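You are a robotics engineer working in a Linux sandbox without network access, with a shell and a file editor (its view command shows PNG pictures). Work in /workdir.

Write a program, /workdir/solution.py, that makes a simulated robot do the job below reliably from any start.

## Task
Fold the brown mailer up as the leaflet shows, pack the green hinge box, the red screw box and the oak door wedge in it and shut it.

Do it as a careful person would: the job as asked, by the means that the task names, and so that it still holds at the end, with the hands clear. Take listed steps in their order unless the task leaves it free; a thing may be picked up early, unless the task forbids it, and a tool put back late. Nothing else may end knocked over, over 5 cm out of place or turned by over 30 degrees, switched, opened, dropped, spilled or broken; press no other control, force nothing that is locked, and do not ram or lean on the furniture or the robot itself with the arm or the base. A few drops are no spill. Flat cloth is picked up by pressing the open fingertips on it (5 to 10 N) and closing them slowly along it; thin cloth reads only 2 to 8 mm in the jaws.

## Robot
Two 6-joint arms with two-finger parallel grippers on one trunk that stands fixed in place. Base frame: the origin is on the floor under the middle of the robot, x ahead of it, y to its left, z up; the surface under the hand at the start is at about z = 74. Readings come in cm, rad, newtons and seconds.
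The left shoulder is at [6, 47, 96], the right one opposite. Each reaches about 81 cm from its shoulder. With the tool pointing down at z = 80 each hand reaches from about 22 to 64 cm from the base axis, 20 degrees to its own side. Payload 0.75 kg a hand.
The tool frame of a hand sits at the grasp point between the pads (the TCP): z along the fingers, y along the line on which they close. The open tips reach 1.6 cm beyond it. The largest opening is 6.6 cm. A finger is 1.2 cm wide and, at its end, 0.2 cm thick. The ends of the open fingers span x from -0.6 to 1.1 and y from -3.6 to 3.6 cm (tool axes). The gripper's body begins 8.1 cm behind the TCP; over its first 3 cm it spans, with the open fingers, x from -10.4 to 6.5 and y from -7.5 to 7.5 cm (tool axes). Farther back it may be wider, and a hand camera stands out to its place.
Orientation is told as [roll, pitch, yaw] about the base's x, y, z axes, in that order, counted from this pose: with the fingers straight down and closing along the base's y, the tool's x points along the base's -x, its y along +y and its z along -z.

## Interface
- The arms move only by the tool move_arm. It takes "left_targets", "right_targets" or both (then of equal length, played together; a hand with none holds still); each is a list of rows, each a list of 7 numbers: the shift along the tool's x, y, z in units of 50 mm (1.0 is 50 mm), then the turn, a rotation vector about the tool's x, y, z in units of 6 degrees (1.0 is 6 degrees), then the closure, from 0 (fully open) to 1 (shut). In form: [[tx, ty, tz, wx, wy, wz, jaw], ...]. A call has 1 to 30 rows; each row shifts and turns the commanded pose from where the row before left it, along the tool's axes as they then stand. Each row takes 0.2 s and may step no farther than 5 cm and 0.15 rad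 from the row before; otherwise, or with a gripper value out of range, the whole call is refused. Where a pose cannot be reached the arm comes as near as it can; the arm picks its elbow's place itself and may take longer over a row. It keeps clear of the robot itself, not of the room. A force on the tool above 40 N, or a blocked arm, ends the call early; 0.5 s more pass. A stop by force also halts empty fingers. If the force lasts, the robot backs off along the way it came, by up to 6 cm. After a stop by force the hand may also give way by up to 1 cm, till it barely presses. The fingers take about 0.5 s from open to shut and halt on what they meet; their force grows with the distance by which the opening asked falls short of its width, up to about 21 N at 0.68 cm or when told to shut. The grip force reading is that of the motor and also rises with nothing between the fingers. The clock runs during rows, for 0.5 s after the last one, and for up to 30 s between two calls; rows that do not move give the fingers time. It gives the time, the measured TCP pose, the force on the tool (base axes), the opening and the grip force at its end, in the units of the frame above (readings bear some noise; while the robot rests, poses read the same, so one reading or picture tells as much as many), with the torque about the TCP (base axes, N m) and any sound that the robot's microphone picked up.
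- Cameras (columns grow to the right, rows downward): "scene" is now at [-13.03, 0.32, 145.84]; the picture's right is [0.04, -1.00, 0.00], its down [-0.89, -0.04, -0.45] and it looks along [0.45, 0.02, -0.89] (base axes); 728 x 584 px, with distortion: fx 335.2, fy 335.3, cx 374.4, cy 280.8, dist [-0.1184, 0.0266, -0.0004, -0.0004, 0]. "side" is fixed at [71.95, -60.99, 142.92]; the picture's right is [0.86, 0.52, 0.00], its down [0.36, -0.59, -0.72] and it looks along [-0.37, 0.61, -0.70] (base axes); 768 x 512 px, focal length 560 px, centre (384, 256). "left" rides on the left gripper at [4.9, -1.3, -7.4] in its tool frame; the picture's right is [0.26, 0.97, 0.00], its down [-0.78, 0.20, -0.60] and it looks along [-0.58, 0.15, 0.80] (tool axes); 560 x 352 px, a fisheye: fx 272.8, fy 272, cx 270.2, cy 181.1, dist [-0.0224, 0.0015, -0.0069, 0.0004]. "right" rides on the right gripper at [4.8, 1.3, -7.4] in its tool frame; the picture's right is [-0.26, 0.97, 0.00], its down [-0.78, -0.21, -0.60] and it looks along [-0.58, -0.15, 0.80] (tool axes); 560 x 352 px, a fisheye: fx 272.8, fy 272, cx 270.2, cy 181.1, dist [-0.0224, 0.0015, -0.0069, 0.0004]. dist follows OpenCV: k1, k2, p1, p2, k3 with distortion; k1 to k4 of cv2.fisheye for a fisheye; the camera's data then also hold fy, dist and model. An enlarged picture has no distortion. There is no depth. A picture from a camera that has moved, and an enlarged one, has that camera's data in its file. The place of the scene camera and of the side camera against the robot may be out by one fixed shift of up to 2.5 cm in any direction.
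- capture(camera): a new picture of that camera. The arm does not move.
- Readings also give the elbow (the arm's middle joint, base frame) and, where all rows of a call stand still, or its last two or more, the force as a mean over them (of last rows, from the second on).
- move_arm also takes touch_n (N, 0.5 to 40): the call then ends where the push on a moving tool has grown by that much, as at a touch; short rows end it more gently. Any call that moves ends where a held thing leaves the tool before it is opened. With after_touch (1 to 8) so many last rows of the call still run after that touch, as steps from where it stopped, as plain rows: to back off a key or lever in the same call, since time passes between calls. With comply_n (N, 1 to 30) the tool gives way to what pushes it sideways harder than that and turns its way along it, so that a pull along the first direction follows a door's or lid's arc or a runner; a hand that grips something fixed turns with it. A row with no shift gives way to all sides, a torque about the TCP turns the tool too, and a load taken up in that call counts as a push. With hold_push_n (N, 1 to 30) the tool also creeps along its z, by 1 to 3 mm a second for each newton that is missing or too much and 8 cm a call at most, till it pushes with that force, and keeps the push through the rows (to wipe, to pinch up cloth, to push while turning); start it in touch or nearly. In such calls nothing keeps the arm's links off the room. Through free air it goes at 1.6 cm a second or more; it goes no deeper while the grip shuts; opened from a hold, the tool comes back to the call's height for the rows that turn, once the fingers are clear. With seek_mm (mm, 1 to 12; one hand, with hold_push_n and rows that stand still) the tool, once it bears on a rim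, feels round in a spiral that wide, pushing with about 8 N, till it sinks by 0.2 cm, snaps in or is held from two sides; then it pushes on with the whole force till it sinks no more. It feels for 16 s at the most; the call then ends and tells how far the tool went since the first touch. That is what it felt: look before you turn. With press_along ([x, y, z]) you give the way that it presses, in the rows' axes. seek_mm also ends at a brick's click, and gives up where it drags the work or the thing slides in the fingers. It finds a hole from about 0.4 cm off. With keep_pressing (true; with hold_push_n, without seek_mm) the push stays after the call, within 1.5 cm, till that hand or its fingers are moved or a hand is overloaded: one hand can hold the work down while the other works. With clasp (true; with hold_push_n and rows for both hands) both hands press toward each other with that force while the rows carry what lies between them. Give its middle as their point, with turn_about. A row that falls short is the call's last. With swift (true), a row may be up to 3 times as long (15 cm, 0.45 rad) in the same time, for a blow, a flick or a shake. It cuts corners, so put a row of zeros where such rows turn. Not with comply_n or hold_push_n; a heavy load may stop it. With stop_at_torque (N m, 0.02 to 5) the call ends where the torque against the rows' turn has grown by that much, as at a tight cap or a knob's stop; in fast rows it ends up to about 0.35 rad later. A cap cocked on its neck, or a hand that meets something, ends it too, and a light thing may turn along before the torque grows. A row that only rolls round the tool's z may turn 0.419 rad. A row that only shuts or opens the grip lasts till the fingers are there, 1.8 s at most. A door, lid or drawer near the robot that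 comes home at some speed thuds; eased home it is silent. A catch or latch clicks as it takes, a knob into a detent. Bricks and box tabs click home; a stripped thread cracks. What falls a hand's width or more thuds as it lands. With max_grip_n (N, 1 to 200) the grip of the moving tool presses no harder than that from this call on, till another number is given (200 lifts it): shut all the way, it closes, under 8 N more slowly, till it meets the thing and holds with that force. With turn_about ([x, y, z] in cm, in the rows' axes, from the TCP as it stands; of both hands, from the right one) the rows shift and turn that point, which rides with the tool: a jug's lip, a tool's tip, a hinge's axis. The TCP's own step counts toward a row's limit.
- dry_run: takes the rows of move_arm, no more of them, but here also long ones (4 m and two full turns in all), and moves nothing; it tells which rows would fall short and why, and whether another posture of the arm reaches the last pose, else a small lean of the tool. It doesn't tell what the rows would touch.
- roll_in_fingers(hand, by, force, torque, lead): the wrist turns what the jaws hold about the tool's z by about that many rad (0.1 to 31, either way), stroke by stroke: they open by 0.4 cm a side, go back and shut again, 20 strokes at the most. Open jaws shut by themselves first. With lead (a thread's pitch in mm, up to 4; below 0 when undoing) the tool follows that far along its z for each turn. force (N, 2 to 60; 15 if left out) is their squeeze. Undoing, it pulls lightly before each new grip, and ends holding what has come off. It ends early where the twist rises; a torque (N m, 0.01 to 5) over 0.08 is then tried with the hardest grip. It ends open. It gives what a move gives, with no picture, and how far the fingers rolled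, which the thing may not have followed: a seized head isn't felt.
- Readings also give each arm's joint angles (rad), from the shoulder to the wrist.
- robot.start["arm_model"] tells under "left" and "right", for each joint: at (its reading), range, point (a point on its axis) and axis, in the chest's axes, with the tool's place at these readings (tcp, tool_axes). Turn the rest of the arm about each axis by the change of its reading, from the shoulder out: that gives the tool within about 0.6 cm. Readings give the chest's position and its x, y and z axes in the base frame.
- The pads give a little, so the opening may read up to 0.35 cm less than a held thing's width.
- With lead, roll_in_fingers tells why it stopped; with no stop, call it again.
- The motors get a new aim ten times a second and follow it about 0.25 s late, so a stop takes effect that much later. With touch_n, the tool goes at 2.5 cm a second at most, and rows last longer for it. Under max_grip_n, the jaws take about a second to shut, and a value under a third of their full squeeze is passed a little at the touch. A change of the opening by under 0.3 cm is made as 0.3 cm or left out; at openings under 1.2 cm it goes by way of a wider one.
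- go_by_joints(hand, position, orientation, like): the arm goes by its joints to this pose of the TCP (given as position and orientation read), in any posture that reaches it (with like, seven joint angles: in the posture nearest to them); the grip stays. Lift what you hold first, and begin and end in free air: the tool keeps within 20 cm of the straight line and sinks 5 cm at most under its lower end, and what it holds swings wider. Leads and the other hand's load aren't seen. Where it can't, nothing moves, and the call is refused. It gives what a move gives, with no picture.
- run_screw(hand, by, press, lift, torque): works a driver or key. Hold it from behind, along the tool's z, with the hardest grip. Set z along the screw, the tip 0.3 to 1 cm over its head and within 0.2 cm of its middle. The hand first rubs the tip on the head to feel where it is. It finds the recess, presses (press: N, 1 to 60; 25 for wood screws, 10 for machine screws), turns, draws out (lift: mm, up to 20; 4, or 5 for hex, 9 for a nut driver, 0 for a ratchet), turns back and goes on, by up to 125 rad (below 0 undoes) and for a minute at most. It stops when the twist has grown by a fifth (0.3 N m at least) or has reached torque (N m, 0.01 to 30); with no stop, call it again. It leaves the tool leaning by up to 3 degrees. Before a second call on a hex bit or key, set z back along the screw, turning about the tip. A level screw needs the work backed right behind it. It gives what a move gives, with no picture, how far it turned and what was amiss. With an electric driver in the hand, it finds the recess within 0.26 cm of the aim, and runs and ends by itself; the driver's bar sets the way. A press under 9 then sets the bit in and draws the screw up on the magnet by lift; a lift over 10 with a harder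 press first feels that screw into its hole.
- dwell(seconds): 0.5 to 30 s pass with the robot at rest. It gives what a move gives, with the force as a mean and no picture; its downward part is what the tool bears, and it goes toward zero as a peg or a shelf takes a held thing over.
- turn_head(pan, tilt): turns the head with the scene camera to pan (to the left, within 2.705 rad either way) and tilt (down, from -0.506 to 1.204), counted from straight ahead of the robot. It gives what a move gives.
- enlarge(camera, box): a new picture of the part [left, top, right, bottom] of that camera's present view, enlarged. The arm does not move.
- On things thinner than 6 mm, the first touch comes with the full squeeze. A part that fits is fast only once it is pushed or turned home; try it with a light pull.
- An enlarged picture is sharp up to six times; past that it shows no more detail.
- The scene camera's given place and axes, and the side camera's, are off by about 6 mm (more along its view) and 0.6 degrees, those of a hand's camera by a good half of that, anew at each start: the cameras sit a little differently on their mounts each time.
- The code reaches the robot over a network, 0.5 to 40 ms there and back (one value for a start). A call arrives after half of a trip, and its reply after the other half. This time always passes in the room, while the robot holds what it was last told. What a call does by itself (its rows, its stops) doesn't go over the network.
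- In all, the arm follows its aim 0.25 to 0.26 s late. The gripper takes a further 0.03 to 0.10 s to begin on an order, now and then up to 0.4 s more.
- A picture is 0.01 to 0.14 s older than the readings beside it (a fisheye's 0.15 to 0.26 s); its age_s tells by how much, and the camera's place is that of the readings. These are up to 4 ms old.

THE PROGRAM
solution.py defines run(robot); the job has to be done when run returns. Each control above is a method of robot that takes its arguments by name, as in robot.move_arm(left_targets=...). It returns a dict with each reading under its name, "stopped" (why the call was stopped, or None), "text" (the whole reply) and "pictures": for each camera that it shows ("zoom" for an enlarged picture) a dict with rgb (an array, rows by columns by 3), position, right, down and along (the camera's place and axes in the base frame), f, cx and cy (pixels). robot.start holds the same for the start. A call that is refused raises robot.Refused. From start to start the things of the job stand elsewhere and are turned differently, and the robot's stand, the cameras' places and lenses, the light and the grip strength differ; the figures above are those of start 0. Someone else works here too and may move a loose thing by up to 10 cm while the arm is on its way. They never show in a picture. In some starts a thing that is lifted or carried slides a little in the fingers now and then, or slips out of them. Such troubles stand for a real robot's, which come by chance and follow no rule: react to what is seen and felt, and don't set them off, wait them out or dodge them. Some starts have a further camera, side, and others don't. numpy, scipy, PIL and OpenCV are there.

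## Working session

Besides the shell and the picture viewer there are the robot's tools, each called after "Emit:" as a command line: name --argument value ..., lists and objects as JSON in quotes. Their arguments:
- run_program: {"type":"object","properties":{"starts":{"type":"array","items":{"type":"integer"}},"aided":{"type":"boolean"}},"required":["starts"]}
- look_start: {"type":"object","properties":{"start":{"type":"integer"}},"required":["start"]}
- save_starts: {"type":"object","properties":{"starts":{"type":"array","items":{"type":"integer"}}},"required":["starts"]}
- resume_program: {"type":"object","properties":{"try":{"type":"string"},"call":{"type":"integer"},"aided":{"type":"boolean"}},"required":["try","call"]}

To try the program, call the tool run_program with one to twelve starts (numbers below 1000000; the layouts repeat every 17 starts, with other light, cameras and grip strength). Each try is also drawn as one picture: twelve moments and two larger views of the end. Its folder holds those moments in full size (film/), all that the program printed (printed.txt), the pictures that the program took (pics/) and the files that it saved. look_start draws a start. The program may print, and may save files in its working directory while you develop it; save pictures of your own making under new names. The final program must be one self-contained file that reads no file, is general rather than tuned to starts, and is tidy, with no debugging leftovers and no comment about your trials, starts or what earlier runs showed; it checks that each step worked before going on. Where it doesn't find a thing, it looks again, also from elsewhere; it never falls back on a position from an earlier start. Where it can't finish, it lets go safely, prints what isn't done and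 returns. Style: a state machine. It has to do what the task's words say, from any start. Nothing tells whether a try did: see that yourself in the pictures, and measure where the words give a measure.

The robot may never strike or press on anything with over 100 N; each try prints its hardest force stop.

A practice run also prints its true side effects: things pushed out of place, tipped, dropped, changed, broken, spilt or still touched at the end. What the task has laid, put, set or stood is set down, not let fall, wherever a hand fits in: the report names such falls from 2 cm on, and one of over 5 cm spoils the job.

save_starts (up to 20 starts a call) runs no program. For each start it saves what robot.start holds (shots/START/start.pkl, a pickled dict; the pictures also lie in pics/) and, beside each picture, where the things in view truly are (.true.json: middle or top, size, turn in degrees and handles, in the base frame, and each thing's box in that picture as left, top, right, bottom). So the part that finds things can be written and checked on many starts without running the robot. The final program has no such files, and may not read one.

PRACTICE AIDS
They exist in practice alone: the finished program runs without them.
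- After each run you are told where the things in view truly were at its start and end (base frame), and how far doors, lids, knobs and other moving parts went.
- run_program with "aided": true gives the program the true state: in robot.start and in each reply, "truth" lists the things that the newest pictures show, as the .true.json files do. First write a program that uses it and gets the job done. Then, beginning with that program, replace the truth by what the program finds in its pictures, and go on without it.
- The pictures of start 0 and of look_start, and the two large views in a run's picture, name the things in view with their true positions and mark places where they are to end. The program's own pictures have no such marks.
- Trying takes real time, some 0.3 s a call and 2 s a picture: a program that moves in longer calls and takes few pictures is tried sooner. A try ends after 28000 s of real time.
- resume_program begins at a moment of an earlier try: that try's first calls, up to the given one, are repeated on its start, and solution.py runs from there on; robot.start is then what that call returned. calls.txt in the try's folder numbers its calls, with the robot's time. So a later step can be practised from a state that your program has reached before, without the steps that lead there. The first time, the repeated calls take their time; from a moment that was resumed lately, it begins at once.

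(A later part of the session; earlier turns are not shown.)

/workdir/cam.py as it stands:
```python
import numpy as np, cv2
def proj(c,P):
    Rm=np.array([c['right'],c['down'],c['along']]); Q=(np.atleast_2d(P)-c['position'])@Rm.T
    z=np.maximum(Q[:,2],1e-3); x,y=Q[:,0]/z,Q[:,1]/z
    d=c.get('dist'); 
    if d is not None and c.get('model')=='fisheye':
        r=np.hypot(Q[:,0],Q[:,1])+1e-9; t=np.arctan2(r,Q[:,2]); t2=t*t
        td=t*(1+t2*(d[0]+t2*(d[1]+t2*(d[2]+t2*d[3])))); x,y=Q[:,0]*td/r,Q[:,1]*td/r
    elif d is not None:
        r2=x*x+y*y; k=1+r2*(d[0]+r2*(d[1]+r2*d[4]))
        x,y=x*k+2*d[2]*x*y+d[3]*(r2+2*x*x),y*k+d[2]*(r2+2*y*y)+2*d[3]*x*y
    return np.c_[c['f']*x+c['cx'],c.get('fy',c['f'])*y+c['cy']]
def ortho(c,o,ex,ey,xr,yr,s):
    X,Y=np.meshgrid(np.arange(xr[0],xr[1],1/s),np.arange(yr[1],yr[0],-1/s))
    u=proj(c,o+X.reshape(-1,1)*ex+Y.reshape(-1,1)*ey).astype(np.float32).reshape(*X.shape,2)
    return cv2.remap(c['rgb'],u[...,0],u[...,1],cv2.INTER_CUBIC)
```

```bash
cd /workdir && ls && wc -l src/*.py harness.py solution.py
```

```text
__pycache__
an1.py
an2.py
an3.py
an4.py
an5.py
an6.py
an7.py
an8.py
cal18.pkl
cal4.pkl
cal6.pkl
calposes.pkl
cam.py
dev.py
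fit0.py
geo0.py
harness.py
mont.py
pics
rp.sh
runs
shots
solution.py
src
start0
t1.py
t2.py
v
   84 src/p0_head.py
  197 src/p1_arm.py
   90 src/p2_card.py
  139 src/p3_room.py
  181 harness.py
   21 solution.py
  712 total
```

```bash
cd /workdir && cat src/p0_head.py src/p1_arm.py
```

```text
"""Fold a roll-end mailer, pack three things in it and shut it, with two arms.

Lengths are in cm, forces in N, angles in degrees unless they are joint angles.
The mailer's own frame has its origin under the middle of its floor, X along
its long side, Y toward the lid and z up from the table.
"""
import heapq
from collections import namedtuple

import cv2
import numpy as np
from scipy.ndimage import map_coordinates
from scipy.optimize import least_squares
from scipy.spatial import cKDTree
from scipy.spatial.transform import Rotation

LEFT, RIGHT = "left", "right"
HANDS = (LEFT, RIGHT)
OTHER = {LEFT: RIGHT, RIGHT: LEFT}
SIGN = {LEFT: -1, RIGHT: 1}
TABLE_Z = 74.0


class Trouble(Exception):
    """A step did not come out as it should."""


# --------------------------------------------------------------------------
# Geometry
# --------------------------------------------------------------------------

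def vec(*values):
    return np.array(values, float)


def unit(v):
    return np.asarray(v, float) / np.linalg.norm(v)


def sin(degrees):
    return np.sin(np.radians(degrees))


def cos(degrees):
    return np.cos(np.radians(degrees))


def wrap(degrees, period=360):
    return (degrees + period / 2) % period - period / 2


def rot(rotvec):
    """Rotation matrix of a rotation vector in radians."""
    angle = np.linalg.norm(rotvec)
    if angle < 1e-12:
        return np.eye(3)
    x, y, z = np.asarray(rotvec, float) / angle
    cross = np.array([[0, -z, y], [z, 0, -x], [-y, x, 0]])
    return np.eye(3) + np.sin(angle) * cross + (1 - np.cos(angle)) * cross @ cross


def unrot(matrix):
    return Rotation.from_matrix(matrix).as_rotvec()


def about_x(degrees):
    return rot([np.radians(degrees), 0, 0])


def about_y(degrees):
    return rot([0, np.radians(degrees), 0])


def about_z(degrees):
    return rot([0, 0, np.radians(degrees)])


def aim(azimuth, pitch, roll=0):
    """Tool axes for fingers that point along an azimuth and down by a pitch.

    With no roll the jaws close along a level line.
    """
    level = np.array([[0, 0, 1], [0, 1, 0], [-1, 0, 0]], float)
    return about_z(azimuth) @ about_y(pitch) @ level @ about_z(roll)
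# --------------------------------------------------------------------------
# Arms
# --------------------------------------------------------------------------

JOINTS = [0, 1, 3, 4, 5, 6]
FULL_GAP = 6.59
TIP = 1.6
JOINT_SLACK = vec(3, 12, 9, 4, 4, 7) / 1000       # rad that friction leaves undone
JOINT_STIFFNESS = vec(75, 220, 150, 25, 100, 15)  # N m per rad
USUAL_POSTURE = vec(0.8, 0.5, 1.6, 0, 0.9, 0)
NO_PUSH = np.zeros(3)

# Where the TCP is to be, the opening of the jaws and the force that the tool is to exert.
Way = namedtuple("Way", "p R gap push")


class Arm:
    """One arm's kinematics, its calibration and what it was last told."""

    def __init__(self, name, start):
        model, chest = start["arm_model"][name], np.array(start["chest position"])
        self.name = name
        self.q_zero = np.array(model["at"])[JOINTS]
        self.points = np.array(model["point"])[JOINTS] + chest
        self.axes = np.array([unit(model["axis"][j]) for j in JOINTS])
        self.limits = np.array(model["range"])[JOINTS]
        self.tcp = np.array(model["tcp"]) + chest
        self.tool = Rotation.from_matrix(np.array(model["tool_axes"]).T).as_matrix()
        self.offset, self.gain, self.shift = np.zeros(6), np.zeros(6), np.zeros(3)
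        self.gap = FULL_GAP
        self.read(start)
        self.restart()

    def read(self, reply):
        name = self.name
        self.q_read = np.array(reply[name + "_joint angles"])[JOINTS]
        turn = Rotation.from_euler("xyz", reply[name + "_orientation"]).as_matrix()
        self.pose_read = np.array(reply[name + "_position"]), turn @ np.diag([-1.0, 1, -1])
        self.width = reply[name + "_grip_width"]
        self.force = np.array(reply[name + "_contact_force"])

    def restart(self):
        """Take the measured pose as the commanded one, as the robot does after a stop."""
        self.command = self.pose_read
        self.q = self.true_joints(self.q_read)
        self.slack, self.give = np.zeros(6), np.zeros(6)
        self.push = NO_PUSH

    def true_joints(self, q):
        return q + self.offset + self.gain * (q - USUAL_POSTURE)

    def read_joints(self, q):
        return (q - self.offset + self.gain * USUAL_POSTURE) / (1 + self.gain)

    def chain(self, q):
        """TCP, tool axes, Jacobian and joint places by the robot's own model."""
        turn, shift, axes, places = np.eye(3), np.zeros(3), [], []
        for axis, point, angle in zip(self.axes, self.points, q - self.q_zero):
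            axes.append(turn @ axis)
            places.append(turn @ point + shift)
            step = rot(axis * angle)
            shift, turn = shift + turn @ (point - step @ point), turn @ step
        p, axes, places = turn @ self.tcp + shift, np.array(axes), np.array(places)
        return p, turn @ self.tool, np.vstack([np.cross(axes, p - places).T, axes.T]), places

    def pose(self, q=None):
        """The true pose of the TCP at the given joint angles, or as it stands."""
        p, R = self.chain(self.true_joints(self.q_read) if q is None else q)[:2]
        return p + self.shift, R

    def solve(self, way, q, rounds=30):
        """Joint angles near q that reach a way point, or None."""
        weight = vec(1, 1, 1, 20, 20, 20)
        low, high = self.limits.T + self.offset + vec(0.02, -0.02)[:, None]
        for _ in range(rounds):
            p, R, jacobian, _ = self.chain(q)
            miss = np.r_[way.p - self.shift - p, unrot(way.R @ R.T)] * weight
            if np.abs(miss).max() < 3e-3:
                break
            jacobian = jacobian * weight[:, None]
            step = np.linalg.solve(jacobian.T @ jacobian + 0.05 * np.eye(6), jacobian.T @ miss)
            q = np.clip(q + step * min(1, 0.4 / np.abs(step).max()), low, high)
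        return q if np.linalg.norm(miss) < 0.1 else None

    def posture(self, way):
        """Joint angles for a way point with the wrist bent the usual way, or None."""
        found = []
        for roll in (0, 1.4, -1.4):
            for spin in (0, 2, -2):
                q = self.solve(way, vec(0.8, 0.4, 1.7, roll, 0.9, spin), 50)
                if q is not None and q[4] > 0.1:
                    found.append(q)
            if found:
                return min(found, key=lambda q: abs(q[3]))
        return None

    def line(self, ways, step, turn_step):
        """Joint angles, opening and push along straight lines through way points."""
        last, q, out = Way(*self.pose(self.q), self.gap, self.push), self.q, []
        for way in ways:
            turn = unrot(way.R @ last.R.T)
            count = max(1, int(np.ceil(max(np.linalg.norm(way.p - last.p) / step,
                                           np.linalg.norm(turn) / turn_step))))
            for part in np.arange(1, count + 1) / count:
                q = self.solve(Way(last.p + (way.p - last.p) * part, rot(turn * part) @ last.R, 0, 0), q)
                if q is None:
                    raise Trouble(f"the {self.name} hand cannot reach {np.round(way.p)}")
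                out.append((q, last.gap + (way.gap - last.gap) * part, last.push + (way.push - last.push) * part))
            last = way
        return out

    def swing(self, postures, gap):
        """The same along straight lines in joint space."""
        out, last = [], self.q
        for goal in postures:
            count = max(1, int(np.abs(goal - last).max() / 0.14))
            while True:
                qs = np.linspace(last, goal, count + 1)
                poses = [self.pose(q) for q in qs]
                if all(np.linalg.norm(a[0] - b[0]) < 3.8 and np.linalg.norm(unrot(a[1] @ b[1].T)) < 0.12
                       for a, b in zip(poses, poses[1:])):
                    break
                count += 1 + count // 6
            out += [(q, gap, NO_PUSH) for q in qs[1:]]
            last = goal
        return out

    def rows(self, q, gap, push, last):
        """Rows of move_arm that bring the true joints to q, allowing for friction and the push."""
        give = self.chain(q)[2][:3].T @ push / 100 / JOINT_STIFFNESS
        self.slack = np.clip(self.slack + 2 * (q + give - self.q - self.give), -JOINT_SLACK, JOINT_SLACK)
        self.q, self.push, self.give = q, push, give
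        if last or abs(gap - self.gap) > 0.35:
            self.gap = gap
        p, R = self.chain(self.read_joints(q) + self.slack + give)[:2]
        p0, R0 = self.command
        shift, turn = R0.T @ (p - p0), unrot(R0.T @ R)
        self.command = p, R
        count = int(max(np.linalg.norm(shift) / 4.9, np.linalg.norm(turn) / 0.148)) + 1
        closure = float(np.clip(1 - self.gap / FULL_GAP, 0, 1))
        return [[*(rot(-turn * k / count) @ shift / count / 5).tolist(),
                 *(np.degrees(turn) / count / 6).tolist(), closure] for k in range(count)]


class Body:
    """Both arms and the cameras."""

    def __init__(self, robot):
        self.robot = robot
        self.arms = {hand: Arm(hand, robot.start) for hand in HANDS}

    def note(self, reply):
        for arm in self.arms.values():
            if arm.name + "_joint angles" in reply:
                arm.read(reply)
        return reply

    def play(self, paths, **options):
        """Play joint paths of one or both arms together; a stop is trouble."""
        length = max(len(path) for path in paths.values())
        rows = {hand: [] for hand in paths}
        for k in range(length):
            new = {hand: self.arms[hand].rows(*path[min(k, len(path) - 1)], k >= len(path) - 1)
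                   for hand, path in paths.items()}
            count = max(len(part) for part in new.values())
            for hand, part in new.items():
                rows[hand] += part + [[0.0] * 6 + part[-1][6:]] * (count - len(part))
        for k in range(0, len(rows[hand]), 30):
            reply = self.note(self.robot.move_arm(**{h + "_targets": r[k:k + 30] for h, r in rows.items()}, **options))
            short = [hand for hand in paths if any(hand in key and "reach" in key for key in reply)]
            if reply["stopped"] or short:
                for hand in HANDS if reply["stopped"] else paths:
                    self.arms[hand].restart()
                raise Trouble(reply["stopped"] or f"the {short[0]} hand fell short")

    def move(self, ways, step=2.0, turn_step=0.1, **options):
        """Move hands along straight lines; ways holds a list of way points for each hand."""
        self.play({hand: self.arms[hand].line(points, step, turn_step) for hand, points in ways.items()}, **options)

    def swing(self, ways):
        """Move hands through free air by their joints."""
        paths = {}
        for hand, points in ways.items():
            postures = [self.arms[hand].posture(way) for way in points]
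            if any(q is None for q in postures):
                raise Trouble(f"the {hand} arm has no posture for the next step")
            paths[hand] = self.arms[hand].swing(postures, points[-1].gap)
        self.play(paths)

    def grip(self, hand, gap, **options):
        arm = self.arms[hand]
        self.play({hand: [(arm.q, gap, arm.push)] * 2}, **options)

    def picture(self, camera, box=None):
        if box is None:
            return self.note(self.robot.capture(camera=camera))["pictures"][camera]
        return self.note(self.robot.enlarge(camera=camera, box=[int(v) for v in box]))["pictures"]["zoom"]
```

```bash
cd /workdir && cat src/p2_card.py src/p3_room.py
```

```text
# --------------------------------------------------------------------------
# The mailer
# --------------------------------------------------------------------------

CARD = 0.3
FLOOR_X, FLOOR_Y = 9.58, 5.65
EAR_X, RIDGE_X, INNER_X, STRIP_X = 9.23, 15.89, 16.57, 22.4
LID_Y, TUCK_Y, END_Y = 11.94, 22.9, 28.45
WING_X, WING_END = 8.43, 13.6
WALL = 6.28

# A panel of the flat blank: the panel it hangs on, a point and the axis of its crease, and its outline.
Panel = namedtuple("Panel", "parent point axis outline")


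def make_panels():
    def flip(outline, x, y):
        return [(u * x, v * y) for u, v in outline]

    def whole(half):
        return half + flip(half, -1, 1)[::-1]

    ear = [(EAR_X, 5.95), (14.0, 5.95), (14.26, 6.25), (14.26, 10.1), (11.85, 11.47), (EAR_X, 11.68)]
    wing = [(WING_X, 12.1), (9.6, 12.25), (11, 13.15), (12.3, 14.6), (WING_END, 16.5), (WING_END, 20.1), (WING_X, 22.1)]
    inner = [(INNER_X, 5.35), (STRIP_X, 5.1), (STRIP_X, 3.98), (22.65, 3.85), (22.65, 2.0), (STRIP_X, 1.87)]
    panels = {
        "floor": (None, (0, 0), (0, 0), whole([(FLOOR_X, -FLOOR_Y), (FLOOR_X, FLOOR_Y)])),
        "front wall": ("floor", (0, -FLOOR_Y), (-1, 0),
                       whole([(EAR_X, -FLOOR_Y), (EAR_X, -11.9), (1.05, -11.9), (0.85, -11.25), (0.4, -10.9)])),
        "back wall": ("floor", (0, FLOOR_Y), (1, 0), whole([(EAR_X, FLOOR_Y), (EAR_X, LID_Y)])),
        "lid": ("back wall", (0, LID_Y), (1, 0), whole([(WING_X, LID_Y), (WING_X, TUCK_Y)])),
        "tuck flap": ("lid", (0, TUCK_Y), (1, 0),
                      whole([(7.9, TUCK_Y), (7.9, 26.4), (7.65, 27.4), (6.9, 28.15), (5.9, END_Y)])),
    }
    for hand, s in SIGN.items():
        for name, parent, x, outline in (
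                ("front ear", "front wall", EAR_X, flip(ear, 1, -1)),
                ("back ear", "back wall", EAR_X, ear),
                ("lid wing", "lid", WING_X, wing),
                ("outer wall", "floor", FLOOR_X, [(FLOOR_X, -5.75), (RIDGE_X, -5.75), (RIDGE_X, 5.75), (FLOOR_X, 5.75)]),
                ("wall top", f"{hand} outer wall", RIDGE_X,
                 [(RIDGE_X, -5.37), (INNER_X, -5.35), (INNER_X, 5.35), (RIDGE_X, 5.37)]),
                ("inner wall", f"{hand} wall top", INNER_X, inner + flip(inner, 1, -1)[::-1])):
            panels[f"{hand} {name}"] = (parent, (s * x, 0), (0, -s), flip(outline, s, 1))
    return {name: Panel(parent, vec(*point, CARD / 2), vec(*axis, 0), np.c_[outline, np.full(len(outline), CARD / 2)])
            for name, (parent, point, axis, outline) in panels.items()}


PANELS = make_panels()


class Mailer:
    """Where the mailer lies and how far its creases are folded."""

    def __init__(self, x, y, yaw, folds=None):
        self.x, self.y, self.yaw = x, y, yaw
        self.folds = {name: 0.0 for name in PANELS if name != "floor"} | dict(folds or {})
        self.origin, self.axes = vec(x, y, TABLE_Z), about_z(yaw)

    def frames(self):
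        """For each panel, the turn and shift that take it from the flat blank to the base frame."""
        out = {"floor": (self.axes, self.origin)}
        for name, panel in PANELS.items():
            if panel.parent:
                turn, shift = out[panel.parent]
                fold = rot(panel.axis * np.radians(self.folds[name]))
                out[name] = turn @ fold, shift + turn @ (panel.point - fold @ panel.point)
        return out

    def outlines(self):
        return {name: PANELS[name].outline @ turn.T + shift for name, (turn, shift) in self.frames().items()}

    def way(self, hand, tip, axes, gap=0.0, finger=None, push=(0, 0, 0)):
        """A way point from where the fingertips are to be, in the mailer's frame.

        It is written for the right hand and mirrored for the left one. With finger (a direction)
        the tip is that of the finger on that side, else the middle between both.
        """
        mirror = np.diag([SIGN[hand], 1.0, 1.0])
        side = 0 if finger is None else np.sign(axes[:, 1] @ finger)
        tcp = np.array(tip, float) - axes @ vec(0, side * gap / 2, TIP)
        turn = self.axes @ mirror
        return Way(self.origin + turn @ tcp, turn @ axes @ np.diag([1.0, SIGN[hand], 1.0]), gap, turn @ np.array(push, float))

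    def tip(self, arm, finger=None):
        """Where an arm's fingertips are, in the same terms."""
        p, R = arm.pose()
        back = np.diag([SIGN[arm.name], 1.0, 1.0]) @ self.axes.T
        side = 0 if finger is None else np.sign((back @ R[:, 1]) @ finger)
        return back @ (p + R @ vec(0, side * arm.width / 2, TIP) - self.origin)
# --------------------------------------------------------------------------
# Keeping clear
# --------------------------------------------------------------------------

DECK_X, DECK_Z = 17.5, 83.0   # front edge and top of the robot's own deck
LEAFLET_LEAN = 30
MARGIN = 1.8


def block(xs, ys, zs):
    """Points all through a box, no more than about 2.5 cm apart."""
    grids = np.meshgrid(*(np.linspace(a, b, int((b - a) / 2.6) + 2) for a, b in (xs, ys, zs)))
    return np.stack(grids, -1).reshape(-1, 3)


def finger_points():
    back = np.linspace(0, 8.6, 6)
    spans = np.interp(back, [0, 6.8, 8.6], [-0.5, -2.7, -2]), np.interp(back, [0, 5.1, 6.6, 8.6], [0.6, 1.6, 2.8, 1.8])
    faces = np.interp(back, [0, 8.1], [0, 0.65]), np.interp(back, [0, 5, 7.1], [0.15, 2.3, 2.55])
    return np.vstack([np.c_[x, y, TIP - back] for x in spans for y in faces])


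FINGER = finger_points()
GRIPPER = {hand: np.vstack([block((-1.8, 1.8), (-7.5, 7.5), (-9.8, -7)),
                            block((3.8, 6.1), (1.3 * s - 1.2, 1.3 * s + 1.2), (-8.7, -6.7)),
                            block((-10.4, -6), (-2.1, 2.1), (-13.7, -9.2)),
                            block((-6, -3.5), (-1.2, 1.2), (-13, -10.5)),
                            block((-2.5, 2.5), (-2.5, 2.5), (-22, -11))]) for hand, s in SIGN.items()}
FOREARM = block((-1.2, 1.2), (-1.2, 1.2), (-1.2, 1.2)) * 2


def arm_points(arm, q, gap):
    """Points on the fingers, the gripper and the forearm."""
    p, R, _, joints = arm.chain(q)
    finger = FINGER + [0, gap / 2, 0]
    tool = np.vstack([finger, finger * [1, -1, 1], GRIPPER[arm.name]]) @ R.T + p
    return np.vstack([tool, *(FOREARM + spot for spot in np.linspace(joints[2], joints[4], 8))]) + arm.shift


def panel_distance(points, outline):
    """The least distance of points from a panel, both as in the flat blank."""
    low, high = outline.min(0) - 3, outline.max(0) + 3
    points = points[((points > low) & (points < high)).all(1)]
    polygon = outline[:, :2].astype(np.float32)
    return min((np.hypot(min(0, cv2.pointPolygonTest(polygon, (x, y), True)), z - CARD / 2)
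                for x, y, z in points.tolist()), default=3)


class Room:
    """What the arms have to keep clear of, and ways round it."""

    def __init__(self, body):
        self.body = body
        self.mailer = None
        self.leaflet_x = 60.0
        self.floor = TABLE_Z + 1.0

    def clearance(self, points, panels, other):
        ahead, above = points[:, 0] - DECK_X, points[:, 2] - DECK_Z
        gaps = [np.where((ahead > 0) & (above > 0), np.hypot(ahead, above), np.maximum(ahead, above)).min(),
                points[:, 2].min() - self.floor,
                ((self.leaflet_x - points[:, 0]) * cos(LEAFLET_LEAN) + (points[:, 2] - TABLE_Z) * sin(LEAFLET_LEAN)).min(),
                other.query(points, distance_upper_bound=6)[0].min() - 1]
        gaps += [panel_distance((points - shift) @ turn, outline) for turn, shift, outline in panels]
        return np.minimum(gaps, MARGIN)

    def route(self, hand, goal, other_posture):
        """Postures that lead a hand to a way point through free air, or None."""
        arm, other = self.body.arms[hand], self.body.arms[OTHER[hand]]
        other = cKDTree(arm_points(other, other_posture, other.gap))
        panels = [(turn, shift, PANELS[name].outline) for name, (turn, shift) in self.mailer.frames().items()
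                  if turn[2, 2] < 0.99 or abs(shift[2] - TABLE_Z) > 0.5] if self.mailer else []
        gap = max(arm.gap, goal.gap)

        def room_at(q):
            return self.clearance(arm_points(arm, q, gap), panels, other)

        nodes = [arm.q, arm.posture(goal), arm.posture(parked(hand))]
        if nodes[1] is None:
            raise Trouble(f"the {hand} arm has no posture for the next step")
        outward = vec(0, -SIGN[hand], 0)
        for q in nodes[:2]:
            p, R = arm.pose(q)
            for shift in (-7 * R[:, 2], vec(0, 0, 7), vec(0, 0, 7) + 8 * outward, vec(0, 0, 4) + 16 * outward,
                          vec(-4, 0, 14), vec(-4, 0, 14) + 14 * outward):
                nodes.append(arm.solve(Way(p + shift, R, gap, NO_PUSH), q))
        nodes = [q for q in nodes if q is not None]
        rooms = [room_at(q) for q in nodes]
        tips = [arm.pose(q)[0] for q in nodes]

        def length(i, j):
            return np.linalg.norm(tips[i] - tips[j]) + 14 * np.abs(nodes[i] - nodes[j]).max()

        def free(i, j):
            least = np.minimum(rooms[i] if i < 2 else MARGIN, rooms[j] if j < 2 else MARGIN) - 0.3
            return all((room_at(q) >= least).all()
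                       for q in np.linspace(nodes[j], nodes[i], int(length(i, j) / 2) + 2)[:-1])

        queue, reached = [(0, [0])], set()
        while queue:
            cost, path = heapq.heappop(queue)
            if path[-1] in reached or len(path) > 1 and not free(*path[-2:]):
                continue
            if path[-1] == 1:
                return [nodes[k] for k in path[1:]]
            reached.add(path[-1])
            for k in set(range(len(nodes))) - reached:
                heapq.heappush(queue, (cost + length(path[-1], k) + 3, path + [k]))
        return None

    def travel(self, goals):
        """Bring hands to way points through free air: together where that is safe, else in turn."""
        arms = self.body.arms
        for order in (list(goals), list(goals)[::-1]):
            postures, routes = {hand: arms[hand].q for hand in HANDS}, {}
            for hand in order:
                routes[hand] = self.route(hand, goals[hand], postures[OTHER[hand]])
                if routes[hand] is None:
                    break
                postures[hand] = routes[hand][-1]
            else:
                paths = {hand: arms[hand].swing(routes[hand], goals[hand].gap) for hand in order}
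                for turn in [order] if self.apart(paths) else [[hand] for hand in order]:
                    self.body.play({hand: paths[hand] for hand in turn})
                return
        raise Trouble(f"no free way for the {' and '.join(goals)} hand")

    def apart(self, paths):
        """Whether two paths can be played at the same time."""
        for k in range(max(map(len, paths.values())) if len(paths) > 1 else 0):
            left, right = (arm_points(self.body.arms[hand], *paths[hand][min(k, len(paths[hand]) - 1)][:2])
                           for hand in HANDS)
            if cKDTree(left).query(right)[0].min() < 3:
                return False
        return True


def parked(hand, gap=FULL_GAP):
    return Way(vec(33, -36 * SIGN[hand], 93), aim(0, 90), gap, NO_PUSH)
```

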